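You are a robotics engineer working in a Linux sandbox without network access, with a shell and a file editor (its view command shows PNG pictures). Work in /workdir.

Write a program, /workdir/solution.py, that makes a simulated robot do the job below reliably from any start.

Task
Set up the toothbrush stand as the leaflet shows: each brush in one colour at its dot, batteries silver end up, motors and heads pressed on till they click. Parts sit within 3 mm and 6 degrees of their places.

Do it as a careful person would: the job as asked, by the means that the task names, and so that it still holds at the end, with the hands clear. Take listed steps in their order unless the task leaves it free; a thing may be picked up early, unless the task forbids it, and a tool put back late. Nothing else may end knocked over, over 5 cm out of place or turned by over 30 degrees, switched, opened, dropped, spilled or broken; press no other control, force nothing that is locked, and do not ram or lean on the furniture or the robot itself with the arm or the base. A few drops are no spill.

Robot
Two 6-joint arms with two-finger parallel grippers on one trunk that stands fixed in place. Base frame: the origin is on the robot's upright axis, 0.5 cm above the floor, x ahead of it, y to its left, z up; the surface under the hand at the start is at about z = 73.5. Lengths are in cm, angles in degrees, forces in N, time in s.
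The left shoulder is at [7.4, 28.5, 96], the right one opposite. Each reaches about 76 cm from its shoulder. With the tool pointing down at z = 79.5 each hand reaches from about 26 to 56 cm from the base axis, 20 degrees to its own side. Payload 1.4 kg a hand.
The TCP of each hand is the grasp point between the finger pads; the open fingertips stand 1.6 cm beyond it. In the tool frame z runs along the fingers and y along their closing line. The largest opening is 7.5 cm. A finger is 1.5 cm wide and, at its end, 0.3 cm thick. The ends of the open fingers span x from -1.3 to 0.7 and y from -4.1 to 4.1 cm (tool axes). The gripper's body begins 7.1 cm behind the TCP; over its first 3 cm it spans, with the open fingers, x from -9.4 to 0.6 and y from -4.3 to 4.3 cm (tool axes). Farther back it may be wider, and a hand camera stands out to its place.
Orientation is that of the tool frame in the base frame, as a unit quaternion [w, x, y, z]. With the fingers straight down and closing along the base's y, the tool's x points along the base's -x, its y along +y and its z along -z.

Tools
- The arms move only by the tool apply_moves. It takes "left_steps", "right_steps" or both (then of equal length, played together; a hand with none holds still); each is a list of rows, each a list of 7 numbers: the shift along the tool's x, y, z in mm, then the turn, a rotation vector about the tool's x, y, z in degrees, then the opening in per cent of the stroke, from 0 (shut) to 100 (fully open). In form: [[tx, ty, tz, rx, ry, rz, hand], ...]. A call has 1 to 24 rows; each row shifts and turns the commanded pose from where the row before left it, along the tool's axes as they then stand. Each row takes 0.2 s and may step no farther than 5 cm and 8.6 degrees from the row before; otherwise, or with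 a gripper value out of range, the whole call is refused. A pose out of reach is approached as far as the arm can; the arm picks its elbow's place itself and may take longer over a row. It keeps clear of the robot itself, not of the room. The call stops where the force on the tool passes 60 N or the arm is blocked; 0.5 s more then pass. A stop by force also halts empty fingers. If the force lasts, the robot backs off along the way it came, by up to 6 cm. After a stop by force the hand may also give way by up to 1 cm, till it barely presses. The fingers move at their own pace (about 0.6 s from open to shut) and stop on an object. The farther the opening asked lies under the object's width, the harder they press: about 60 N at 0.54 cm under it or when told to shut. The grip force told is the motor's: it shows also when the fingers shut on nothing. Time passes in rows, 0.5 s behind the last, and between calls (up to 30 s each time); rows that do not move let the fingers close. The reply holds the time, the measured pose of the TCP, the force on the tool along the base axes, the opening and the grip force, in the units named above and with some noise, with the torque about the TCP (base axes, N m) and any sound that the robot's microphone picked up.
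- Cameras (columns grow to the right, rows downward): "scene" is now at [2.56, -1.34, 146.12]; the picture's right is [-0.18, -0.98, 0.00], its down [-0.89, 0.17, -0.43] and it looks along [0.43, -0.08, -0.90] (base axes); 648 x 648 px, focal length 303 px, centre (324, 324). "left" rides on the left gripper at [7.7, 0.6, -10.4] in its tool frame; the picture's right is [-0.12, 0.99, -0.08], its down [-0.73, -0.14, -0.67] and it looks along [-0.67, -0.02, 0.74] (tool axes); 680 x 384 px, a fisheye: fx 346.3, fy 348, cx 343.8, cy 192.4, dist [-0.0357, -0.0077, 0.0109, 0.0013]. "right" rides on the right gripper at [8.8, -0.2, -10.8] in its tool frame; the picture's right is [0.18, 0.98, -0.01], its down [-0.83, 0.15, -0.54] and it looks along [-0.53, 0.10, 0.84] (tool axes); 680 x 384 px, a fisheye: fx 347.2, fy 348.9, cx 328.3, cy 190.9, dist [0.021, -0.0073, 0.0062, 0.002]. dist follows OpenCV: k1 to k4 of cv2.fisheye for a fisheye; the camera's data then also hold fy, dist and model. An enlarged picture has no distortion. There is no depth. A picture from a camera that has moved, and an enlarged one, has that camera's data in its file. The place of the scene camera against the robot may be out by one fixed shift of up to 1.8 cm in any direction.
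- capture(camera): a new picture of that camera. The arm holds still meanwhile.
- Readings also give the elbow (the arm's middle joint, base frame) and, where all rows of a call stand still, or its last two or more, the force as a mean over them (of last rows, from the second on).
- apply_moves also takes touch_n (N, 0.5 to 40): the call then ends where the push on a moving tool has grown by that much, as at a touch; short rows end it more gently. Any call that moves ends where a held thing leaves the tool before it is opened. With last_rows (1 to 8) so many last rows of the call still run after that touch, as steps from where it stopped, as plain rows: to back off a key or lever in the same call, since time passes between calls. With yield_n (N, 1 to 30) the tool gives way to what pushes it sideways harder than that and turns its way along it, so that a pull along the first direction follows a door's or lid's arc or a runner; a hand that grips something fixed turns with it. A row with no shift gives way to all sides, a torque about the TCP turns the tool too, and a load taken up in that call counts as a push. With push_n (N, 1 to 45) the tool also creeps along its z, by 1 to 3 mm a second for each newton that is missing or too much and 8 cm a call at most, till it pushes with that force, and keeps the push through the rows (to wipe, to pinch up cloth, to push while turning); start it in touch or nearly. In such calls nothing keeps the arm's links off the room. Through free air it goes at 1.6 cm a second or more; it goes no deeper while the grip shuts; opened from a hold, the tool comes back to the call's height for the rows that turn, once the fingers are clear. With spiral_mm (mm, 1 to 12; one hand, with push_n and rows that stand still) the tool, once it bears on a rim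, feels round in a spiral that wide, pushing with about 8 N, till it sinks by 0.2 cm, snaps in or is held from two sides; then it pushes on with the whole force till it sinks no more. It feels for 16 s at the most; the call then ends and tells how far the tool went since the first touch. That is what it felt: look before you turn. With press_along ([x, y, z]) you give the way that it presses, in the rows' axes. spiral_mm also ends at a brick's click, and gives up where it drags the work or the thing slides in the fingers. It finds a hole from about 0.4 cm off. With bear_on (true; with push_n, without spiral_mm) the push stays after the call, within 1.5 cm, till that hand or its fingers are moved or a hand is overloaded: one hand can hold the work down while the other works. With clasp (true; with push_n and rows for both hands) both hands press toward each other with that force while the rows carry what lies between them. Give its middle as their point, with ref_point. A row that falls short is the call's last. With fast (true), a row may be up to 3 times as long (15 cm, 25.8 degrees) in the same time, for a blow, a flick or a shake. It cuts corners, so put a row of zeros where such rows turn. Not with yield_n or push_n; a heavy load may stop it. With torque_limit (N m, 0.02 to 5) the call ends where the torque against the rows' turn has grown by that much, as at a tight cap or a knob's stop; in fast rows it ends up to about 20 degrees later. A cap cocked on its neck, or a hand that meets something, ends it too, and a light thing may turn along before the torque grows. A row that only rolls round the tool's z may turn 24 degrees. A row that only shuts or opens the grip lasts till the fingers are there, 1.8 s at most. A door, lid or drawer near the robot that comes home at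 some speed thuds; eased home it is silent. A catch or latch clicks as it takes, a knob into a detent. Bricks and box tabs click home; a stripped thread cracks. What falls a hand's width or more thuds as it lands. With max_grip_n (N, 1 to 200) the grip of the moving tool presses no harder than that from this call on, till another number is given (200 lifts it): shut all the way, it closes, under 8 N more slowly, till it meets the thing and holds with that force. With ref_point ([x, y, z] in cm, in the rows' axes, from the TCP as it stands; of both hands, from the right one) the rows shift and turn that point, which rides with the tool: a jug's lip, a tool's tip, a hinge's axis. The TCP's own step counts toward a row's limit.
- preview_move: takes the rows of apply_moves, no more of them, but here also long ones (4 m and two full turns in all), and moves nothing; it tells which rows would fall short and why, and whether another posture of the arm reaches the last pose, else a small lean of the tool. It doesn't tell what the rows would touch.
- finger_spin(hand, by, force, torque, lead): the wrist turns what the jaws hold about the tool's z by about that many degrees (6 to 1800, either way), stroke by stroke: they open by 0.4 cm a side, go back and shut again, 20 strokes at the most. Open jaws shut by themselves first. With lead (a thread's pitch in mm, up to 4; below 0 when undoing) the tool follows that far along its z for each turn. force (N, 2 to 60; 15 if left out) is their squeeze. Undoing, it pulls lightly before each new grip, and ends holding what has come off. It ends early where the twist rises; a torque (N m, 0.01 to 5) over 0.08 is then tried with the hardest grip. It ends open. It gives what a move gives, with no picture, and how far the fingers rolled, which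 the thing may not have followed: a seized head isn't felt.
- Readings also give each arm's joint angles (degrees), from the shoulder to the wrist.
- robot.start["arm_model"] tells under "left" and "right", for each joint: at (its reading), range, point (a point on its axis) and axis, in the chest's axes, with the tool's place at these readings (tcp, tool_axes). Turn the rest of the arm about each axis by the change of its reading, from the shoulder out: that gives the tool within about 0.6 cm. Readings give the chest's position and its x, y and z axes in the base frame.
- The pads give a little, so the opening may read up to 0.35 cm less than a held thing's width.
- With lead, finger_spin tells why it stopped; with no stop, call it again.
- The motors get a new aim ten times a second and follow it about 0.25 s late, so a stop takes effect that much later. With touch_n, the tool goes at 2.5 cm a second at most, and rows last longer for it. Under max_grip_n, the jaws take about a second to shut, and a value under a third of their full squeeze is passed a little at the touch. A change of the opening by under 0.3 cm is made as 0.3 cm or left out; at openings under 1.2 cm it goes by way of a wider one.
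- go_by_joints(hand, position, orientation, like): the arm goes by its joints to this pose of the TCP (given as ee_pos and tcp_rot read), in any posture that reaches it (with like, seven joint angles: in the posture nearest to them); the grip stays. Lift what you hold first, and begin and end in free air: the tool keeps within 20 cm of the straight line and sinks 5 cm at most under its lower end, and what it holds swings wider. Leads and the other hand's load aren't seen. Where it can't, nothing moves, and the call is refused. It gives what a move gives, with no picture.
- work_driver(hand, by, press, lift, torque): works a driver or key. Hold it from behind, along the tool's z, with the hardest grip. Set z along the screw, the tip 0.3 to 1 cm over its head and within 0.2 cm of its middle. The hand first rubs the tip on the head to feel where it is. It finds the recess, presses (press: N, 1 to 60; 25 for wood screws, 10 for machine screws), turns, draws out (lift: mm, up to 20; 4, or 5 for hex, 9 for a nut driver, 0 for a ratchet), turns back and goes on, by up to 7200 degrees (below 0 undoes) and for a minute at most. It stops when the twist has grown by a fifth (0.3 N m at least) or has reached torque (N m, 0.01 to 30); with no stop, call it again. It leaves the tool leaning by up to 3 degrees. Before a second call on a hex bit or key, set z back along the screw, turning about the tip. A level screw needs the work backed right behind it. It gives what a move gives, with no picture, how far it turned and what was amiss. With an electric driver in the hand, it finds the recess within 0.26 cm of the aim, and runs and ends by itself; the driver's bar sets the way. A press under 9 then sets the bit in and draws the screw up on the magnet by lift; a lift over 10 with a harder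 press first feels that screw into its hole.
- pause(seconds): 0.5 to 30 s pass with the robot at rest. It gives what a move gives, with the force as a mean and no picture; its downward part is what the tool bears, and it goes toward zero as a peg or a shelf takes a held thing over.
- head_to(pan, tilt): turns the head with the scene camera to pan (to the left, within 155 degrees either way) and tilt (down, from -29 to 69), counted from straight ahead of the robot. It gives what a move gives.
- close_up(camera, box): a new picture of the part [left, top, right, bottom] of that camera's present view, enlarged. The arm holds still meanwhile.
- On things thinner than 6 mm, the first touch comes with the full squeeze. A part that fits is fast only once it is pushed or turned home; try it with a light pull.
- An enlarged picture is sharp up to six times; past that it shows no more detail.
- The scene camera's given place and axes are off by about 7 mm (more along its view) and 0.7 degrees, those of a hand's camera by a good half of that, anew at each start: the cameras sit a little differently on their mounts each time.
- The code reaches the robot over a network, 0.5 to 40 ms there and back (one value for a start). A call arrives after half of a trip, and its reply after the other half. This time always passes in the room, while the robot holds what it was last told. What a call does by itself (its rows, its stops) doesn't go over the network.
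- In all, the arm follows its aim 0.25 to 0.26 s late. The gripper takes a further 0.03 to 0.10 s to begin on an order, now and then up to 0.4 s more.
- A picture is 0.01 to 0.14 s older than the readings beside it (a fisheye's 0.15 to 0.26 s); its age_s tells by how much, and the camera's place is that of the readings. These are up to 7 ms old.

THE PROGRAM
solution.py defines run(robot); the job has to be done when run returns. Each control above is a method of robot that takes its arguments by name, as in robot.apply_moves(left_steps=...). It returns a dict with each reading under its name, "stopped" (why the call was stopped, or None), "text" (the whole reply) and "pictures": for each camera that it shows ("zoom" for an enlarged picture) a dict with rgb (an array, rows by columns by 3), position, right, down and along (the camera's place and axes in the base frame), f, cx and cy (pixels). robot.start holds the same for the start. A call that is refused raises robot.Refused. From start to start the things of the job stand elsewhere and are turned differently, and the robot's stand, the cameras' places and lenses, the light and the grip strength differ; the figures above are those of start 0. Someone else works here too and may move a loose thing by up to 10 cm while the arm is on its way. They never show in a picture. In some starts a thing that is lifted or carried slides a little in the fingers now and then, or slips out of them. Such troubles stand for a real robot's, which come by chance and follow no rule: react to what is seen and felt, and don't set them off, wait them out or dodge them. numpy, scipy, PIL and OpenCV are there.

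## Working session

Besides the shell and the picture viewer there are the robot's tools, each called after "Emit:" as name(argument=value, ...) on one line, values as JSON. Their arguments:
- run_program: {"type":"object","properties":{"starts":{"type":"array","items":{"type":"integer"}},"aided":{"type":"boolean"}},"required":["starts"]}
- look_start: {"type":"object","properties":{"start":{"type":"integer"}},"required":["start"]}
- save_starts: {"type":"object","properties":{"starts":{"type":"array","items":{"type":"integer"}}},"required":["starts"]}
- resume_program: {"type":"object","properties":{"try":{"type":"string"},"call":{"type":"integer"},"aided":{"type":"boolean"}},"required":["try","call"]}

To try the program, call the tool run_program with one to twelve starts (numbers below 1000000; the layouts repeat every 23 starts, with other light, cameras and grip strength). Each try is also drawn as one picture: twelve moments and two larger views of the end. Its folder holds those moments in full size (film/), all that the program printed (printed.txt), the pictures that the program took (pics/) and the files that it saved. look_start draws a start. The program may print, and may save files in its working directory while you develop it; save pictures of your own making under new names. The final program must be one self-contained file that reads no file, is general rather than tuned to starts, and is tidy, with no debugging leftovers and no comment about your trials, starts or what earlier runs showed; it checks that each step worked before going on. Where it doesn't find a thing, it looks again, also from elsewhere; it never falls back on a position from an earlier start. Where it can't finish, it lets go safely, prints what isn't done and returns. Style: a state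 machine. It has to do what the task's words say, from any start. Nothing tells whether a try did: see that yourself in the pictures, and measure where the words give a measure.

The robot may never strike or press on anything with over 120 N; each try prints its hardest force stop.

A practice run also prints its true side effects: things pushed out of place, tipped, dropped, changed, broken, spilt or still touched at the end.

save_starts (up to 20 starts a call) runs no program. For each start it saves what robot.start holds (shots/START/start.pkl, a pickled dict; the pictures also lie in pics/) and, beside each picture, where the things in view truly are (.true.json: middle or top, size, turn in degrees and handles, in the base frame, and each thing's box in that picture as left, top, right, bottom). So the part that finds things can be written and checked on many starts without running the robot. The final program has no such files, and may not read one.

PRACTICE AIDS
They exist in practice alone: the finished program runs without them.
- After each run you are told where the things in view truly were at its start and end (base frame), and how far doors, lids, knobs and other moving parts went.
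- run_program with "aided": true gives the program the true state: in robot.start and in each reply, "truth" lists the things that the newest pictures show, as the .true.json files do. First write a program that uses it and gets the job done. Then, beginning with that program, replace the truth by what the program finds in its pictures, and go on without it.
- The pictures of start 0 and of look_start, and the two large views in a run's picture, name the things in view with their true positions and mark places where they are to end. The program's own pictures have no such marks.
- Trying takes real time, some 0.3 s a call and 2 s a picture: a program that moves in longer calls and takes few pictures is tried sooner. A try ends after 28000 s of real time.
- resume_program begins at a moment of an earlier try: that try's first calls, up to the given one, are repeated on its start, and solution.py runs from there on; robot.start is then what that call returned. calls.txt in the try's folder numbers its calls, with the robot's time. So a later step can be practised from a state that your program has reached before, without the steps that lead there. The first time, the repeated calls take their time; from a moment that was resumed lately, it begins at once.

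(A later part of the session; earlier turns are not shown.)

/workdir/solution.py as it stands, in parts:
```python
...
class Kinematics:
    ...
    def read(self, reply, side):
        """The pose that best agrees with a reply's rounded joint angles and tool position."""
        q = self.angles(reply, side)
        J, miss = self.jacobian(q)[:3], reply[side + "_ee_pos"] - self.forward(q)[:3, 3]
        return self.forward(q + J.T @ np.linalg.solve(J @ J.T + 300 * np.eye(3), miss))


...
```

```bash
cd /workdir && ls src dev | head -80 && wc -l src/*.py && cat dev/y.py
```

```text
dev:
D.pkl
a.png
an2.py
an4.py
b.png
b_vision_old.txt
ba.py
bound.pkl
build.py
cal6.pkl
common.py
e2.py
e3.py
e4.py
e5.py
ed.py
explib.py
ins.pkl
j0
j1
j10
j11
j12
j13
j2
j3
j4
j5
j7
j8
lay.png
layouts.py
legs.py
lg.sh
lib.py
mc0.txt
mc1.txt
mont.py
p1.py
p10.py
p11.py
p12.py
p13.py
p14.py
p15.py
p16.py
p17.py
p18.py
p19.py
p2.py
p20.py
p21.py
p22.py
p23.py
p24.py
p25.py
p26.py
p27.py
p28.py
p29.py
p3.py
p30.py
p31.py
p32.py
p33.py
p4.py
p5.py
p6.py
p7.py
p8.py
p9.py
probe.py
raw.py
sol_031.py
solution_036.py
src_019
src_020
src_022
src_023
   218 src/a_base.py
   432 src/b_vision.py
   201 src/c_parts.py
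   350 src/d_arm.py
   191 src/e_space.py
   147 src/f_see.py
   246 src/g_find.py
   309 src/h_plan.py
   158 src/i_track.py
   682 src/k_job.py
   129 src/z_dbg.py
  3063 total
def debug_run(robot):
    L=[]
    with open('/workdir/runs/040_start1017/rec.pkl','rb') as f:
        while True:
            try: L.append(pickle.load(f))
            except EOFError: break
    E={e['n']:e for e in L}
    for n in (1100,1101,1102): getattr(robot,E[n]['name'])(**E[n]['k'])
    rows=E[1103]['k']['right_steps']
    def rep(r): print([(t['centre'],t['tilt']) for t in r['truth'] if t['name']=='red brush head'],'pop' in r['text'],r['right_ee_pos'],r['right_joint angles'])
    K=6
    rep(robot.apply_moves(right_steps=rows[:K]))
    robot.capture(camera='scene')
    for i in range(K,9): rep(robot.apply_moves(right_steps=rows[i:i+1]))
```

```bash
cd /workdir && cat src/k_job.py
```

```text
# ----------------------------------------------------------------- the job

SWEEP = ((38, 9, 97, -58, 15), (40, 8, 101, -30, 22), (40, 8, 96, 60, 20), (28, 18, 101, 0, 5), (30, 30, 98, -10, 3),
         (40, 28, 98, 40, 22), (40, 28, 96, 75, 20), (40, 28, 96, 105, 20), REST)

# Where a part that met the rim is tried next: so far the way that sight is least sure, and so far across.
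FEELING = ((0, 0), (0, 0), (0.1, 0), (-0.1, 0), (0.25, 0), (-0.25, 0), (0.05, 0.1), (-0.05, -0.1))
TWIST = 7               # degrees
OVERSHOOT = 0.28        # the share of a small step that the play in the joints adds to it
MOST_TROUBLES = 30
MOST_LEGS = 20          # with one part
MOST_DARING = 4
MOST_INSPECTIONS = 6
BARELY_SEEN, FAIRLY_SEEN, WELL_SEEN = 0.4, 0.57, 0.72     # shares of a part's edges
HARDEST_PRESS = 54
LIGHT_GRIP = 6          # till a head is lifted; a firm one would wedge it against the holder
HAND_ROOM = 12          # no wall is closer than this to a part as it is laid out


def outlooks(arm, point, reaches, leans, asides=(0,), tilt=28):
    """True postures from which the hand's camera has the point in the open part of its view."""
    course, lean, reach, aside = (g.ravel() for g in np.meshgrid(np.arange(-180, 180, 15), leans, reaches, asides))
    R = leaning(course * DEG, lean * DEG)
    ray = (about(1, -tilt * DEG) @ about(0, aside * DEG))[..., 2]
    T = frame(R, point - (R @ (arm.mount[:3, 3] + reach[:, None] * ray)[..., None])[..., 0])
    q, room = arm.kin.inverse(T)
    return q[(room > 6 * DEG) & (np.abs(q[:, 0]) < 100 * DEG)]


class State(Enum):
    SURVEY = auto()
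    CALIBRATE = auto()
    FIND = auto()
    CHOOSE = auto()
    SEARCH = auto()
    APPROACH = auto()
    GRASP = auto()
    CARRY = auto()
    SET_DOWN = auto()
    ALIGN = auto()
    INSERT = auto()
    TURN = auto()
    PRESS = auto()
    RELEASE = auto()
    CHECK = auto()
    RECOVER = auto()
    INSPECT = auto()
    FINISH = auto()
    DONE = auto()


class Job:
    """The state machine: each state is a method that returns the next state."""

    def __init__(self, robot):
        self.robot, self.state = robot, State.SURVEY
        self.arms = [Arm(robot, side) for side in ("left", "right")]
        self.arms[0].other, self.arms[1].other = self.arms[::-1]
        self.views, self.world, self.leg = [], None, None
        self.troubles = self.inspections = 0
        self.misfits = 0        # how often the part that is held couldn't be made out in the fingers
        self.busy = False       # whether a leg is under way
        self.inspected = False  # whether nothing has been touched since the last inspection
        self.lookers = []       # the working hand, and the other one while it watches

    def run(self):
        while self.state is not State.DONE:
            trace(self)  #DBG
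            try:
                self.state = getattr(self, self.state.name.lower())()
            except (Trouble, self.robot.Refused) as trouble:
                print(f"{self.state.name.lower()}: {trouble}")
                log('TROUBLE', trouble)  #DBG
                self.troubles += 1
                self.state = State.RECOVER if self.troubles < MOST_TROUBLES + 4 else State.FINISH

    # What the states share.

    def travel(self, arm, goals, space=None):
        """Takes an arm to the first of some postures that it finds a free way to. Tells whether there was one."""
        space = space or self.world.space(arm.other)
        for goal in goals[:6]:
            if np.abs(goal - arm.posture).max() < 1.5 * DEG:
                return True
            path = space.route(arm, goal)
            if path is not None:
                arm.follow(path, space.paces(arm, path), 3)
                arm.anchor()
                return True
        return False

    def park(self, arm, space=None):
        if not self.travel(arm, [arm.rest], space):
            self.travel(arm.other, [arm.other.rest], space)
            self.travel(arm, [arm.rest], space)

    def hover(self, arm, T, height):
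        """Takes an arm to about that height over a pose, with the elbow bent if it can."""
        goals = [self.above(arm, T, h) for h in (height, height + 3, height - 0.7, height - 1.5)]
        goals.sort(key=lambda q: -min(q[2] - arm.kin.bend, 18 * DEG))
        if not self.travel(arm, goals):
            self.park(arm.other)
            if not self.travel(arm, goals):
                self.leg.part.failures.append(T)
                raise Trouble("there is no free way for the arm")

    @contextlib.contextmanager
    def in_view(self, arm, point):
        """Draws a hand back or tips it for a while, if its camera can't see a point otherwise."""
        T, posture, drawn = arm.pose, arm.posture, False
        if not arm.sees(T, point):
            back, tip = np.array(sorted(itertools.product(range(7), range(6)), key=sum)).T
            poses = shifted(T, np.outer(2 * back, unit(T[:3, 0] * [1, 1, 0]))) @ frame(about(1, 6 * DEG * tip))
            q, room = arm.kin.inverse(poses)
            free = (room > 4 * DEG) & (self.world.space(arm.other).clearance(arm, q, *arm.bulk) > 1.5)
            drawn = self.travel(arm, q[free & arm.sees(poses, point - 1.5 * UP)])
        yield
        if drawn:
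            self.travel(arm, [posture])

    def spot(self, arm, part):
        """Lets a hand that hovers over a loose part see just where it is."""
        with self.in_view(arm, part.point(0.4 * part.kind.length * UP)):
            if not track_loose(arm.look(part.middle, part.kind.length + 6), part, self.bodies(part)):
                raise part.lost()

    def above(self, arm, T, height):
        """The posture as nearly that far above a pose as the arm can rise."""
        q, room = arm.kin.inverse(raised(T, np.linspace(height, 0, 12)))
        return q[np.argmax(room > min(2.5 * DEG, room.max() - 1e-6))]

    def lower_load(self, arm):
        """Takes a held part straight down, as far as there is room."""
        if arm.held:
            q = arm.kin.inverse(raised(arm.pose, -np.arange(0, 40, 0.3)))[0]
            room = self.world.space(arm.other).clearance(arm, q, *arm.bulk)
            arm.follow(q[:1 + np.argmax(room < 0)], 0.3)

    def let_go(self, arm):
        if arm.held:
            arm.held.state, arm.held = "loose", None
            arm.grip(arm.opening + 1.5)

    def bodies(self, but=None):
        return [self.world.stand, *self.world.standing(but), *self.world.leaflet]

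    def sight(self, arm, point, size, reach, but=None):
        """Lets a hand look at a point and take its bearings from the stand, and from the parts on it but one.
        Returns the view if that showed it."""
        world, view, socket = self.world, arm.look(point, size), but.socket if but else self.leg.socket
        if socket is None:
            view.error = view.error if arm is self.leg.arm else 0.3
            return view
        mounted = [p for p in world.standing(but) if p.state != "loose"]
        others = [p for p in world.parts if p.state != "missing"]
        given = view.pose
        share = track_stand(view, world.stand, mounted, [p for p in others if p not in mounted], reach)
        pushed = arm.model(view.joints, view.slack) @ inv(view.tool) @ world.stand.pose
        moved = norm(difference(pushed, world.stand.pose) * [1, 1, 0, 0, 0, 15]) > 2.5
        if moved and share > 0.68:
            world.move_stand(pushed)
            arm.local = arm.other.local = np.eye(4)
            raise Trouble("the stand has been moved")
        if moved or not share:
            view.pose, view.error = given, 0.3
        bases = [p for p in world.column(socket) if p is not but and p.kind is not BATTERY]
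        if bases and reach < 1:
            track_base(view, bases[-1], [world.stand, *others])
        show([view], [world.stand, *mounted], others)  #DBG
        arm.relocate(view.tool)
        return view if view.error < 0.3 or reach < 1 else None

    def post_watch(self, arm, probes, screens, postures=()):
        """Sends a hand to where it sees some points from another side than the other hand, which goes through postures."""
        space, point = self.world.space(arm.other), probes.mean(0)
        for posture in postures:
            space.arm(arm.other, posture)
        T = arm.other.kin.forward(postures[0]) if postures else arm.other.pose
        q = outlooks(arm, point, (24, 32, 42, 54, 68), range(-10, 71, 16), (-25, 0, 25))
        q = q[space.clearance(arm, q, arm.gap) > 2.5]
        lines = (arm.kin.forward(q) @ arm.mount)[:, :3, 3] - point
        away, screens = np.linalg.norm(lines, axis=1), [arm.other.body(T), *screens]
        seen = np.mean([cast(screens, probe, unit(point + lines - probe))[0] > away for probe in probes], axis=0)
        across = np.abs(np.cross(unit(lines), unit((point - (T @ arm.other.mount)[:3, 3]) * [1, 1, 0]))[:, 2])
        merit = seen ** 2 * (across + 0.2) / (1 + away / 80) - 0.03 * np.abs(q - arm.posture).sum(1)
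        merit += 0.3 * bool(self.leg.pecks) * np.minimum(np.abs(q - arm.posture).sum(1), 1)
        if self.travel(arm, q[np.argsort(-merit)], space) and self.sight(arm, point - 3 * UP, 30, 1.5):
            self.lookers.append(arm)
        if len(q): i = merit.argmax(); log('watch', len(self.lookers), seen[i], across[i], away[i])  #DBG

    def widest_gap(self, arm, T, width):
        """The opening that leaves the fingers the most room, on their way down to a pose, from all things."""
        space = self.world.space(arm.other, but=self.leg.part)
        q = np.array([self.above(arm, T, h) for h in (0, 1.5, 3, HOVER)])
        gaps = np.minimum(width + np.arange(0.8, 3.3, 0.4), FULL_OPENING)
        rooms = []
        for gap in gaps:
            solids, floor = space.clearances(arm, q, gap)
            rooms.append(min((gap - width) / 2, solids.min() + 0.05 * gap, 3 * floor.min() + 0.4) + 0.01 * gap)
        return gaps[np.argmax(rooms)]

    def home_pose(self):
        return frame(self.leg.goal[:3, :3], self.world.home(self.leg.part, self.leg.socket)[:3, 3])

    def mouth(self):
        return self.home_pose()[:3, 3] + self.leg.part.scale * self.leg.part.kind.entry * UP

    def can_press(self, T):
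        return self.leg.part.kind.tight and wrist_lever(self.leg.arm, T, self.leg.goal[:3, 3]) < LONGEST_LEVER

    def watch_held(self):
        """Sees how the part sits in the fingers, together with its place if that is on the stand."""
        leg = self.leg
        arm, part, length = leg.arm, leg.part, leg.part.kind.length
        views = [self.sight(looker, part.point(0.25 * length * UP), max(length + 4, 11), 0.3) for looker in self.lookers]
        if arm.empty or not track_held(views, leg.pinch, self.bodies(part)):
            self.misfits += 1
            raise Trouble(f"the {part} isn't in the fingers as it should be")
        spread = np.linalg.inv(sum(trust(view, part.pose[:3, 3]) for view in views))
        leg.unsure = np.r_[np.linalg.eigh(spread[:2, :2])[1][:, 1], 0]

    def try_anew(self, state):
        """Counts a try at getting the part in. A round part gets a twist, to the side where there is more room."""
        leg, arm = self.leg, self.leg.arm
        leg.pecks += 1
        if leg.pecks == len(FEELING):
            raise Trouble(f"the {leg.part} doesn't go in")
        if not leg.part.kind.period:
            goals = leg.goal @ frame(about(2, np.radians([TWIST, -TWIST])))
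            q, room = arm.kin.inverse(goals @ inv(arm.hold))
            room = np.minimum(room / (8 * DEG), self.world.space().clearance(arm, q, arm.opening + 1))
            leg.goal = goals[room.argmax()] if room.max() > 0.2 else leg.goal
            log('twist', room)  #DBG
        return state

    def judge(self, part, spin, least):
        """Sets and returns the state of a part at its place by what the hands see.
        It may be turned by spin, and it is gone unless at least some share of its edges show."""
        world, kind, home, before = self.world, part.kind, self.world.home(part, part.socket), part.pose
        views = [self.sight(arm, apply(home, 0.4 * kind.length * UP), kind.length + 9, 0.6, part) for arm in self.lookers]
        share = track_placed(views, part, home, self.bodies(part))
        off = world.off_home(part)
        askew = norm(off[3:5]) > 7 * DEG or off[2] > kind.tight + 0.6
        if share < least:
            part.pose = before
            part.lost()
        elif share < FAIRLY_SEEN or askew and part.clicked and share < WELL_SEEN:
            part.state, part.pose = ("home", home) if part.clicked else (part.state, before)
        elif askew:
            part.state, part.socket, part.clicked = "loose", None, False
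        elif abs(off[5]) > spin or kind.tight and not part.clicked and (part.presses < 2 or off[2] > 0.15):
            part.state = "placed"
        else:
            part.state, part.pose = "home", home
        return part.state

    def plan(self, part):
        """The next leg for a part, or None."""
        if part.state == "missing" or part.legs >= MOST_LEGS or self.troubles >= MOST_TROUBLES:
            return None
        planner = Planner(self.world, part, self.arms, self.leg)
        return planner.amend() if part.state == "placed" else planner.homeward()

    def clear_way(self, part):
        """A leg that takes away a neighbour which keeps the hands from a part, or None."""
        loose = [p for p in self.world.standing(part) if p.state == "loose"] if part.state == "loose" else []
        for neighbour in sorted(loose, key=lambda p: norm(p.middle - part.middle))[:3]:
            neighbour.state = "missing"
            helps = self.plan(part)
            neighbour.state = "loose"
            leg = helps and Planner(self.world, neighbour, self.arms, self.leg).aside(part.middle)
            if leg:
                return leg
        return None

    def count_parts(self, views):
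        world = self.world
        wanted = [p for p in world.parts if p.state == "missing"]
        census(views, wanted, world.standing(), world.stand, world.leaflet, [arm.kin.base for arm in self.arms])
        world.holder += [p.middle for p in wanted if p.kind is HEAD and p.state == "loose" and p.upright]
        if not self.leg:    # the parts are still as they were laid out
            marks = np.array([*(p.middle for p in world.standing()), *world.stand.point(corners(30, 9.5, 0))])
            world.marks = marks[:, :2]
            world.walls.widen(marks, HAND_ROOM)

    def swept_walls(self, turns):
        """The walls as far as the survey has shown them to be away."""
        walls = Walls(turns)
        for arm, spot in itertools.product(self.arms, SWEEP):
            centres, radii = arm.balls(arm.side_posture(*spot)[None], FULL_OPENING)
            walls.widen(centres[0], radii + FAR)
        return walls

    # The states.

    def survey(self):
        """Each hand in turn photographs its half of the table from a safe height."""
        self.views = []
        for arm in self.arms:
            arm.follow([arm.rest])
< truncated lines 303-405 >
...nit(lines)[:, 2] - 0.3 * np.linalg.norm(lines, axis=1)
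                     + chance.uniform(0, 2 * max([p.sought for p in missing] + [1]), len(q)))
            order = [i for i in np.argsort(-merit) if solids[i] > 2.5 and floor[i] > TALLEST + 1]
            if self.travel(arm, q[order], space):
                arm.grip(FULL_OPENING)
                arm.local = np.eye(4)
                views.append(arm.look(point))
                if world.stand_lost:
                    world.refind_stand(views[-1])
                if len(views) > 1:
                    self.count_parts(views)
                    hints = [p.middle for p in missing if p.state == "missing" and p.pose is not None]
                    spots[:0] = [hint[:2] for hint in hints if not looked_over(views, hint)][:1]
            if not world.stand_lost and all(p.state != "missing" for p in missing):
                break
        world.stand_lost = False
        handled = any(p.state == "missing" and p.legs for p in missing)
        return State.INSPECT if handled and not self.leg.arm.held else State.CHOOSE

    def approach(self):
        """Takes the hand over the part, and sees that it is still there."""
        leg = self.leg
        arm, part, before = leg.arm, leg.part, leg.part.pose
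        self.park(arm.other)
        self.lookers = [arm]
        if part.state == "loose":
            arm.local = np.eye(4)
        arm.gap = self.widest_gap(arm, leg.start, leg.span)
        self.hover(arm, leg.start, HOVER + 2)
        if part.state == "placed":
            with self.in_view(arm, part.pose[:3, 3]):
                self.sight(arm, part.pose[:3, 3], 24, 1.0)
                if part.clicked and self.judge(part, 3.5 * DEG, 0) != "placed":
                    return State.CHOOSE
        else:
            self.spot(arm, part)
        moved = difference(part.pose, before)
        return State.CHOOSE if norm(moved[:3]) > 1.2 or norm(moved[3:]) > 12 * DEG else State.GRASP

    def grasp(self):
        """Lowers the open fingers around the part, centres them by sight and shuts them."""
        leg = self.leg
        arm, part = leg.arm, leg.part
        grip, self.inspected, self.misfits = apply(leg.grasp, leg.pinch), False, 0
        arm.gap = self.widest_gap(arm, leg.start, leg.span)
        clear = apply(part.pose, part.skin())[:, 2].max() + 0.6 - apply(leg.start, FINGERTIPS)[2]
        if arm.gap < leg.span + 2.6 and clear > HOVER:      # the tips have a tall part to pass, with little to spare
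            over = self.above(arm, leg.start, clear)
            arm.follow([over], 0.35, 3)
            arm.poise(leg.pinch, np.r_[apply(arm.kin.forward(over), leg.pinch)[:2], apply(arm.pose, leg.pinch)[2]], 0.15)
        arm.follow([self.above(arm, leg.start, h) for h in (HOVER, 3.5, 2, 0.7)], 0.35, 3)
        for attempt in range(4):
            arm.poise(leg.pinch, apply(part.pose, grip), 0.12)
            arm.dip(leg.pinch, apply(part.pose, grip), 0.25)
            if part.state == "placed":
                self.sight(arm, part.middle, part.kind.length + 4, 0.4)
            elif not track_loose(arm.look(part.middle, part.kind.length + 4), part, self.bodies(part), 0.9):
                raise part.lost()
            miss = apply(inv(arm.pose) @ part.pose, grip) - leg.pinch
            log('grasp miss', miss, 'gap', arm.gap)  #DBG
            if np.abs(miss).max() < 0.28 + 0.05 * attempt:
                break
        else:
            raise Trouble(f"the fingers don't get around the {part}")
        arm.poise(leg.pinch, apply(part.pose, grip), 0.1)
        arm.dip(leg.pinch, apply(part.pose, grip), 0.4)
        arm.grip(leg.span + 0.6)
        arm.grip(0, LIGHT_GRIP if part.kind is HEAD else part.kind.squeeze)
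        log('closed', arm.opening, leg.width, arm.reply[arm.side + '_grip_force'])  #DBG
        if arm.empty and part.state == "placed" and part.failures:
            raise part.lost()
        if arm.empty or not leg.width - 0.7 < arm.opening < leg.width + 0.35:
            raise Trouble(f"the fingers didn't get the {part}")
        planned, seen = inv(leg.grasp), inv(arm.pose) @ part.pose
        R = turn_onto(planned[:3, 2], seen[:3, 2] * [1, 0, 1]) @ planned[:3, :3]
        arm.held, arm.hold = part, frame(R, apply(seen, grip) * [1, 0, 1] - R @ grip)
        arm.heard -= CLICKS
        if part.state == "loose":
            part.state = "held"
            arm.follow([self.above(arm, arm.pose, h) for h in (1.5, 3)], 0.5, 0)
        if part.kind is HEAD:
            arm.grip(0, part.kind.squeeze)
            log('squeezed', arm.opening, arm.reply[arm.side + '_grip_force'])  #DBG
        return State.CARRY if part.state == "held" else State.TURN

    def carry(self):
        """Takes the part over its place, and sees how it sits in the fingers."""
        leg = self.leg
        arm, part, before = leg.arm, leg.part, leg.arm.hold
        self.lookers = [arm]
        if not leg.pecks:
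            self.park(arm.other)
        self.hover(arm, leg.goal @ inv(arm.hold), 3.0 if leg.socket is None else part.kind.entry - part.kind.drop + 3.0)
        if leg.socket is None:
            arm.local = arm.other.local = np.eye(4)
            if self.misfits >= 2:
                return State.SET_DOWN
        elif not self.sight(arm, leg.goal[:3, 3], 30, 1.2):
            with self.in_view(arm, self.mouth() - 3.5 * UP):
                if not self.sight(arm, leg.goal[:3, 3], 30, 1.2):
                    self.world.stand_lost = True
                    raise Trouble("the stand isn't where it was")
        postures = [self.above(arm, leg.goal @ inv(arm.hold), height) for height in (0, HOVER + 3)]
        if leg.socket is not None and self.can_press(leg.goal @ inv(arm.hold)):
            postures += [postures[0] + force * arm.give(postures[0], leg.goal[:3, 3]) for force in (30, 60)]
        point = leg.goal[:3, 3] + 3 * UP if leg.socket is None else self.mouth()
        self.post_watch(arm.other, point + corners(1.2, 1.2, 1.6) + 0.1 * UP,
                        [b for b in self.bodies() if b not in self.world.column(leg.socket)], postures)
        self.watch_held()
        slip = difference(arm.hold, before)
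        fold = arm.joints_for(frame(leg.goal[:3, :3], point) @ inv(arm.hold))[2] - arm.kin.bend
        if norm(slip[3:]) > 8 * DEG or norm(slip[:3]) > 0.15 and fold < 16 * DEG and leg.socket is not None:
            return State.CHOOSE
        return State.SET_DOWN if leg.socket is None else State.ALIGN

    def set_down(self):
        arm = self.leg.arm
        arm.line(shifted(self.leg.goal, 1.5 * UP) @ inv(arm.hold), 0.5, 0)
        arm.line(shifted(self.leg.goal, -0.8 * UP) @ inv(arm.hold), 0.15)
        log('set down', difference(arm.held.pose, self.leg.goal) / np.repeat([1, DEG], 3))  #DBG
        return State.RELEASE

    def align(self):
        """Poises the part's foot just over the mouth of its place, by sight."""
        leg = self.leg
        arm, mouth = leg.arm, self.mouth()
        q = arm.kin.inverse(frame(leg.goal[:3, :3], mouth) @ inv(arm.hold))[0]
        q[1] += 0.8 / arm.kin.jacobian(q, mouth)[2, 1]
        arm.line(arm.kin.forward(q), 0.25, 3)
        away = leg.unsure * np.sign(leg.unsure @ [1, 0.1, 0])
        feel = np.dot(FEELING[leg.pecks], [away, np.cross(UP, away)])
        miss = np.zeros(2)
        for attempt in range(5):
            if leg.part.pose[2, 3] < mouth[2] + 0.3:
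                arm.dip(arm.hold[:3, 3], mouth + 0.7 * UP, 0.3)
            arm.poise(arm.hold[:3, 3], mouth + feel + np.r_[OVERSHOOT * miss, 0], 0.04)
            self.watch_held()
            miss = arm.landing(arm.hold[:3, 3], mouth + feel)[1]
            log('poised', miss, leg.part.pose[2, 3] - mouth[2], 'tilt', leg.part.axis[:2] / DEG)  #DBG
            if norm(miss) < 0.055 + 0.015 * attempt:
                break
        return State.INSERT if norm(miss) < 0.3 else self.try_anew(State.CARRY)

    def insert(self):
        """Lowers the part into its place, or lifts it again if it meets the rim."""
        leg = self.leg
        arm, part, kind = leg.arm, leg.part, leg.part.kind
        for _ in range(3):
            free = arm.dip(arm.hold[:3, 3], self.mouth() - min(0.7, kind.entry - kind.tight + 0.15) * UP, 0.25)
            self.watch_held()
            off = part.pose[:3, 3] - self.mouth()
            log('seen at', off, free)  #DBG
            if off[2] < -0.22 or not free:
                break
        if off[2] > -0.22 or norm(off[:2]) > 0.5:
            arm.dip(arm.hold[:3, 3], self.mouth() + 0.7 * UP, 0.3)
            return self.try_anew(State.CARRY if leg.pecks % 3 == 1 or norm(off[:2]) > 0.5 else State.ALIGN)
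        end = shifted(self.home_pose(), (part.scale * kind.drop or kind.tight - 0.45) * UP)
        if part.pose[2, 3] > end[2, 3] + (0.2 if free else 0.7):
            arm.line(end @ inv(arm.hold), 0.15)
        log('sunk', part.pose[:3, 3] - self.home_pose()[:3, 3], 'tilt', part.axis[:2] / DEG, arm.force)  #DBG
        if part.pose[2, 3] > self.home_pose()[2, 3] + kind.drop + kind.tight + 0.7:
            arm.line(frame(leg.goal[:3, :3], self.mouth() + UP) @ inv(arm.hold), 0.15)
            return self.try_anew(State.CARRY)
        return State.PRESS if self.can_press(arm.pose) else State.RELEASE

    def turn(self):
        """Turns a part that is at its place until it faces as the leaflet shows."""
        arm, part = self.leg.arm, self.leg.part
        for _ in range(3 if part.kind.period else 0):
            self.watch_held()
            spin = self.world.off_home(part)[5]
            log('spin', spin / DEG)  #DBG
            if abs(spin) < 2 * DEG:
                break
            arm.line(nudged(part.pose, np.r_[0, 0, 0, -spin * UP]) @ inv(arm.hold), 0.3, 3)
        return State.PRESS if part.kind.tight and not part.clicked else State.RELEASE

    def press(self):
        """Presses the part straight down, harder and harder, till it clicks."""
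        arm, part = self.leg.arm, self.leg.part
        part.state, part.socket, per_newton = "placed", self.leg.socket, arm.give(arm.posture, part.pose[:3, 3])
        rest, start = arm.joints + arm.lead(per_newton) * [0, 1, 1, 0, 0, 0], part.pose
        for force in range(4, HARDEST_PRESS + 12, 4):
            arm.play([rest + f * per_newton for f in (force - 2, force)], 1)
            gone = part.pose[:3, 3] - start[:3, 3]
            log('press', force, difference(part.pose, start) / np.repeat([1, DEG], 3), arm.force, arm.opening)  #DBG
            if arm.heard_click or arm.force[2] > HARDEST_PRESS - 2 or norm(gone) > part.kind.tight + 1.5 + 0.03 * force:
                break
        part.presses += 1
        return State.RELEASE

    def release(self):
        """Eases the arm, opens the fingers and lifts them clear."""
        leg = self.leg
        arm, part, strain = leg.arm, leg.part, leg.arm.strain
        part.clicked, arm.held = part.clicked or arm.heard_click, None
        part.state, part.socket = "loose" if leg.socket is None else "placed", leg.socket
        for share in (0.25, 0) if np.abs(strain).max() > 4 * DEG else (0,):
            arm.play([arm.joints + s * arm.strain for s in np.linspace(1, share, 5)[1:]], 1)
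        if leg.socket is None:
            arm.grip(leg.width + 0.4)   # a part that wobbles comes to rest between the fingers
        arm.grip(self.widest_gap(arm, arm.pose, leg.width))
        arm.follow([self.above(arm, arm.pose, h) for h in np.linspace(1, HOVER + 1, 5)], 0.4, 3)
        return State.CHECK

    def check(self):
        """Sees where the part has come to rest."""
        leg = self.leg
        arm, part = leg.arm, leg.part
        if leg.socket is None:
            part.pose = shifted(leg.goal, (part.pose - leg.goal)[:3, 3] * [1, 1, 0])
            self.spot(arm, part)
            return State.CHOOSE
        state = self.judge(part, 3.5 * DEG, 0 if part.clicked else FAIRLY_SEEN)
        if state != "home" and (state != "placed" or part.presses or not part.kind.tight):
            raise Trouble(f"the {part} isn't home yet")
        self.world.walls.daring = 0
        return State.CHOOSE

    def recover(self):
        """Frees the hands after a trouble, and notes what was being tried."""
        for arm in self.arms:
            if self.world and "blocked" in (arm.reply.get("stopped") or ""):
                centres, radii = arm.balls(arm.posture[None], arm.opening)
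                self.world.walls.narrow(centres[0], radii)
            if arm.adrift:
                arm.anchor()
        if self.world is None:
            return State.SURVEY if self.troubles < 5 else State.FINISH
        if self.busy:
            leg = self.leg
            arm, part = leg.arm, leg.part
            part.failures.append(arm.pose)
            arm.play([], 5)
            dropped = arm.held and arm.empty
            over_place = leg.socket is not None and norm((part.pose - leg.goal)[:2, 3]) < 2
            if arm.held and (part.state == "placed" or dropped and over_place):
                return State.RELEASE
            if dropped:
                part.lost()
            if part.state != "held" and (arm.held or not arm.gap):
                arm.held = None
                arm.grip(arm.opening + 1.5)
            arm.follow([self.above(arm, arm.pose, h) for h in (1.5, 3, HOVER)], 0.4)
            arm.anchor()
        return State.CHOOSE

    def inspect(self):
        """Looks once more at what is on top of each socket: work on one part may have upset its neighbour,
        and a part that was lost may be there after all."""
        world, sockets = self.world, range(len(RINGS))
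        self.inspections, self.lookers = self.inspections + 1, []
        self.park(self.leg.arm)
        for arm in (self.leg.arm.other, self.leg.arm):
            self.post_watch(arm, np.array([world.summit(socket) + 0.3 * UP for socket in sockets]), self.bodies())
        for socket in sockets if self.lookers else ():
            lost = [p for p in world.parts if p.state == "missing" and p.legs and socket in world.sockets_for(p)]
            for part in reversed(world.column(socket) + lost[:1]):
                part.socket, least = socket, {"home": BARELY_SEEN, "placed": FAIRLY_SEEN, "missing": WELL_SEEN}[part.state]
                if self.judge(part, 4.5 * DEG, least) != "missing":
                    break
        self.inspected = True
        return State.CHOOSE

    def finish(self):
        """Lets go of anything that is still held, takes the hands away and reports."""
        for step, arm in itertools.product((self.lower_load, self.let_go, self.park), self.arms if self.world else ()):
            with contextlib.suppress(Trouble, self.robot.Refused):
                step(arm)
        left = [str(p) for p in self.world.parts if p.state != "home"] if self.world else ["everything"]
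        print("Not done: " + ", ".join(left) if left else "The stand is set up.")
        return State.DONE


def run(robot):
    return debug_run(robot)  #DBG
    Job(robot).run()
```

```bash
cd /workdir && sed -n 300,408p src/k_job.py; cat src/z_dbg.py | sed -n 1,129p
```

```text
        self.views = []
        for arm in self.arms:
            arm.follow([arm.rest])
            arm.anchor()
        for arm in self.arms:
            for spot in SWEEP:
                arm.follow([arm.side_posture(*spot)], still=3)
                self.views.append(arm.look())
            fix_mount(arm, self.views[-len(SWEEP):])
        return State.CALIBRATE

    def calibrate(self):
        """Finds the stand, and learns from views of it how far each arm is from where it reads."""
        stand = max((find_stand(v) for v in self.views), key=lambda found: found[0])[1]
        if stand is None:
            raise Trouble("the stand isn't to be seen")
        calibration = Calibration(self.arms, stand)
        for reach in (45, 20):
            calibration.sightings.clear()
            for view in self.views:
                view.remodel()
                calibration.add(view, reach)
            calibration.solve()
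        walls = self.swept_walls(np.arange(-45, 46, 15) * DEG)
        for arm in self.arms:
            space = Space(TABLE + 15, walls, arm.other)
            q = outlooks(arm, stand.point(3 * UP), (26, 32, 38, 46, 56), range(-20, 56, 12), (-25, 0, 25))
            q = q[space.clearance(arm, q, FULL_OPENING) > 2.5]
            for _ in range(3):
                used = [s[1] for s in calibration.sightings if s[0] is arm] + [arm.joints]
                novelty = np.linalg.norm((q[:, None] - used) * [2, 1.5, 1, 1, 1, 0.6], axis=2).min(1)
                with contextlib.suppress(Trouble):
                    if self.travel(arm, q[np.argsort(-novelty)], space):
                        calibration.add(arm.look(stand.point(3 * UP), 36), 30)
            self.park(arm, space)
        calibration.solve()
        self.world = World(stand, walls)
        return State.FIND

    def find(self):
        """Finds the leaflet and the parts in the pictures of the survey."""
        world = self.world
        for view in self.views:
            view.remodel()
        world.leaflet = find_leaflet(self.views, world.stand)
        for sheet in world.leaflet:     # it stands about square to the room
            world.walls = self.swept_walls(bearing(sheet.pose[:3, 0]) + np.radians([-14, 0, 14]))
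            world.walls.widen(sheet.point(corners(0, 1, LEAFLET_SLANT)), FAR)
        self.count_parts(self.views)
        checkpoint(self, True)  #DBG
        self.views = []
        return State.CHOOSE

    def choose(self):
        """Plans the next leg, in the leaflet's order."""
        self.busy, parts = False, self.world.parts
        held = next((p for p in parts if p.state == "held"), None)
        for arm in self.arms:
            if "pop" in arm.heard and not held:
                arm.heard.remove("pop")
                self.world.doubt_clicks()
                return State.INSPECT
        todo = next(filter(None, ([p for p in parts if p.kind in step and p.state != "home"] for step in STEPS)), [])
        todo.sort(key=lambda p: (len(p.failures) // 2, not (self.leg and p is self.leg.part)))
        if self.world.stand_lost:
            return State.SEARCH
        if held:
            hopeful = self.leg.pecks < len(FEELING) and self.misfits < 2
            leg = hopeful and self.plan(held) or Planner(self.world, held, self.arms, self.leg).aside()
        elif not todo:
            return State.FINISH if self.inspected or self.inspections >= MOST_INSPECTIONS else State.INSPECT
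        elif any(p.state == "missing" and not p.sought for p in parts):
            return State.SEARCH
        else:
            leg = next(filter(None, itertools.chain(map(self.plan, todo), map(self.clear_way, todo))), None)
        if not leg and any(p.state == "missing" and p.sought < 3 for p in todo):
            return State.SEARCH
        if not leg:
            self.world.walls.daring += 1
            return State.CHOOSE if self.world.walls.daring <= MOST_DARING else State.FINISH
        self.leg, self.busy = leg, True
        leg.part.legs += 1
        log('leg', leg.part, leg.arm.side, 'cost', leg.cost, 'g', math.atan2(-leg.grasp[2, 0], -leg.grasp[2, 2]) / DEG, leg.pinch[2], 'skew', leg.skew, leg.socket, leg.goal[:3, 3])  #DBG
        return State.CARRY if held else State.APPROACH

    def search(self):
        """Looks for the missing things: where they were last seen, and then all over the table."""
        world, views, chance = self.world, [], np.random.default_rng(self.troubles)
        missing = [p for p in world.parts if p.state == "missing"]
        last = [world.stand.pose[:2, 3]] * 2 * world.stand_lost + [p.middle[:2] for p in missing if p.pose is not None]
        grid = [np.array(spot) + chance.uniform(-5, 5, 2) for spot in itertools.product((20, 42, 64), range(-50, 51, 25))]
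        grid.sort(key=lambda spot: min(norm(spot - p) for p in last or [world.stand.pose[:2, 3]]))
        for part in missing:
            part.sought += 1
        spots = 2 * last + grid
        while spots and len(views) < 30:
            point = np.r_[spots.pop(0), world.table]
            arm = self.arms[int(point[1] < 0)]
            arm = arm.other if arm.held else arm
            self.park(arm.other)
            space = world.space(arm.other)
            q = outlooks(arm, point, (30, 36, 44, 54), range(-20, 45, 12), (-20, 0, 20), 32)
            solids, floor = space.clearances(arm, q, FULL_OPENING)
            lines = (arm.kin.forward(q) @ arm.mount)[:, :3, 3] - point
            novelty = np.linalg.norm(lines[:, None] + point - [point, *(v.eye for v in views)], axis=2).min(1)
            merit = (np.minimum(novelty, 18) + 15 * unit(lines)[:, 2] - 0.3 * np.linalg.norm(lines, axis=1)
                     + chance.uniform(0, 2 * max([p.sought for p in missing] + [1]), len(q)))
            order = [i for i in np.argsort(-merit) if solids[i] > 2.5 and floor[i] > TALLEST + 1]
            if self.travel(arm, q[order], space):


import pickle, time, resource
np.set_printoptions(precision=2, suppress=True, linewidth=200)
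DBG = dict(n=0, file=None, t0=time.time())


def log(*a):
    if DBG['file'] is None:
        DBG['file'] = open('log.txt', 'w')
    print('[%d]' % DBG['n'], *[('%.2f' % x if isinstance(x, float) else x) for x in a], file=DBG['file'], flush=True)


class Recorder:
    def __init__(s, robot):
        s.r, s.start, s.Refused = robot, robot.start, robot.Refused
        s.f = None if getattr(robot, '__dict__', {}).get('replay') else open('rec.pkl', 'wb')
        DBG['rec'] = s
        s.rec('start', {}, robot.start)

    def rec(s, name, k, r):
        if s.f:
            d = None if r is None else dict(r, pictures={c: {a: b for a, b in p.items() if a != 'rgb'} for c, p in r['pictures'].items()})
            pickle.dump(dict(n=DBG['n'], name=name, k=k, r=d), s.f); s.f.flush()

    def __getattr__(s, name):
        def call(**k):
            DBG['n'] += 1
            try: r = getattr(s.r, name)(**k)
            except s.Refused as e:
                log('REFUSED', name, str(e)[:200]); s.rec(name, k, None); raise
            s.rec(name, k, r)
            extra = [l for l in r['text'].split('\n') if l and not l.startswith(('left_', 'right_', 'time_s', 'chest', 'head pan')) and 'joints allow' not in l and 'stops so far' not in l]
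            if name not in ('capture', 'close_up') and (extra or r['stopped']): log('REPLY', r['stopped'], extra)
            return r
        return call


class JobPickler(pickle.Pickler):
    def persistent_id(s, o):
        if isinstance(o, Recorder): return 'robot'
        if s.light and isinstance(o, np.ndarray) and o.dtype == np.uint8: return o.shape
        if isinstance(o, Kind): return o.name.upper()
        if isinstance(o, type) and globals().get(o.__name__) is o and o.__name__ not in ('Rotation', 'ConvexHull'): return o.__name__

    def reducer_override(s, o):
        if isinstance(o, View):
            d = dict(o.__dict__, levels={}, glimpses={}, drawn=None, paints=None, open=None, dark=None)
            return (object.__new__, (type(o),), d)
        if type(o).__name__ in globals() and globals()[type(o).__name__] is type(o):
            return (object.__new__, (type(o),), dict(o.__dict__))
        return NotImplemented


class JobUnpickler(pickle.Unpickler):
    def persistent_load(s, k):
        return np.zeros(k, np.uint8) if isinstance(k, tuple) else s.robot if k == 'robot' else globals()[k]


def checkpoint(job, last=False):
    import os
    os.makedirs('ck', exist_ok=True)
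    name = 'job.pkl' if last else 'ck/ck_%d.pkl' % DBG['n']
    if last or not os.path.exists(name):
        with open(name, 'wb') as f:
            p = JobPickler(f, 4); p.light = not last; p.dump(job)


def restore(path, robot=None):
    with open(path, 'rb') as f:
        u = JobUnpickler(f); u.robot = robot
        job = u.load()
    w = job.world
    if w and not isinstance(w.leaflet, list): w.leaflet = [] if w.leaflet is None else [Body([Hull(corners(0.004, 1, LEAFLET_SLANT), "white")], w.leaflet @ frame(about(1, LEAFLET_LEAN)), 45)]
    if w and not isinstance(w.walls, Walls):
        w.walls = job.swept_walls(bearing(w.leaflet[0].pose[:3, 0]) + np.radians([-14, 0, 14]) if w.leaflet else np.arange(-45, 46, 15) * DEG)
        for s in w.leaflet: w.walls.widen(s.point(corners(0, 1, LEAFLET_SLANT)), FAR)
        if len(w.marks): w.walls.widen(np.c_[w.marks, w.marks[:, 0]], HAND_ROOM)
    return job


RESUME = None
STOP = None


def show(views, bodies, others):
    for view in views: show1(view, bodies, others)


def show1(view, bodies, others):
    import os
    os.makedirs('ov', exist_ok=True)
    im = view.__dict__.get('drawn')
    if im is None: im = view.rgb[:, :, ::-1].copy()
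    for b in bodies:
        o = Outline(view, b, [x for x in (*bodies, *others) if x is not b], 7)
        for u in view.project(o.P): cv2.circle(im, tuple(int(x) for x in np.round(u * 16)), 18, (255, 0, 255) if len(bodies) == 1 else (0, 255, 255), -1, cv2.LINE_AA, 4)
    view.drawn = im
    cv2.imwrite('ov/%d.jpg' % view.__dict__.get('n', DBG['n']), im)


def snap(arm, picture):
    d = norm((arm.reading @ arm.mount)[:3, 3] - picture['position'])
    if d > 0.04: log('moved before picture', d)
    job = DBG.get('job')
    if job and job.world and not job.views:
        with open('ck/v_%d.pkl' % DBG['n'], 'wb') as f:
            p = JobPickler(f, 4); p.light = True; p.dump(job)


def trace(job):
    DBG['job'] = job
    t = max(a.reply['time_s'] for a in job.arms)
    if job.world and not job.views: checkpoint(job)
    if STOP and STOP(job): raise Halt()


class Halt(BaseException): pass


def debug_run(robot):
    import traceback
    robot = Recorder(robot)
    job = restore(RESUME, robot) if RESUME else Job(robot)
    if RESUME: DBG['n'] = int(RESUME.split('ck_')[1].split('.')[0])
    try: job.run()
    except Halt: log('HALT')
    except Exception: log(traceback.format_exc()); print(traceback.format_exc()[-400:])
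```

```bash
cd /workdir && sed -i 's/self.judge(part, 4.5 \* DEG, least)/self.judge(part, 4 * DEG, least)/' src/k_job.py && python3 dev/build.py && python3 -c "import ast;ast.parse(open('solution.py').read())" && df -h /workdir | tail -1 && du -sh runs
```

```text
3064 lines
/dev/vda        252G   33G   49G  41% /
31G	runs
```

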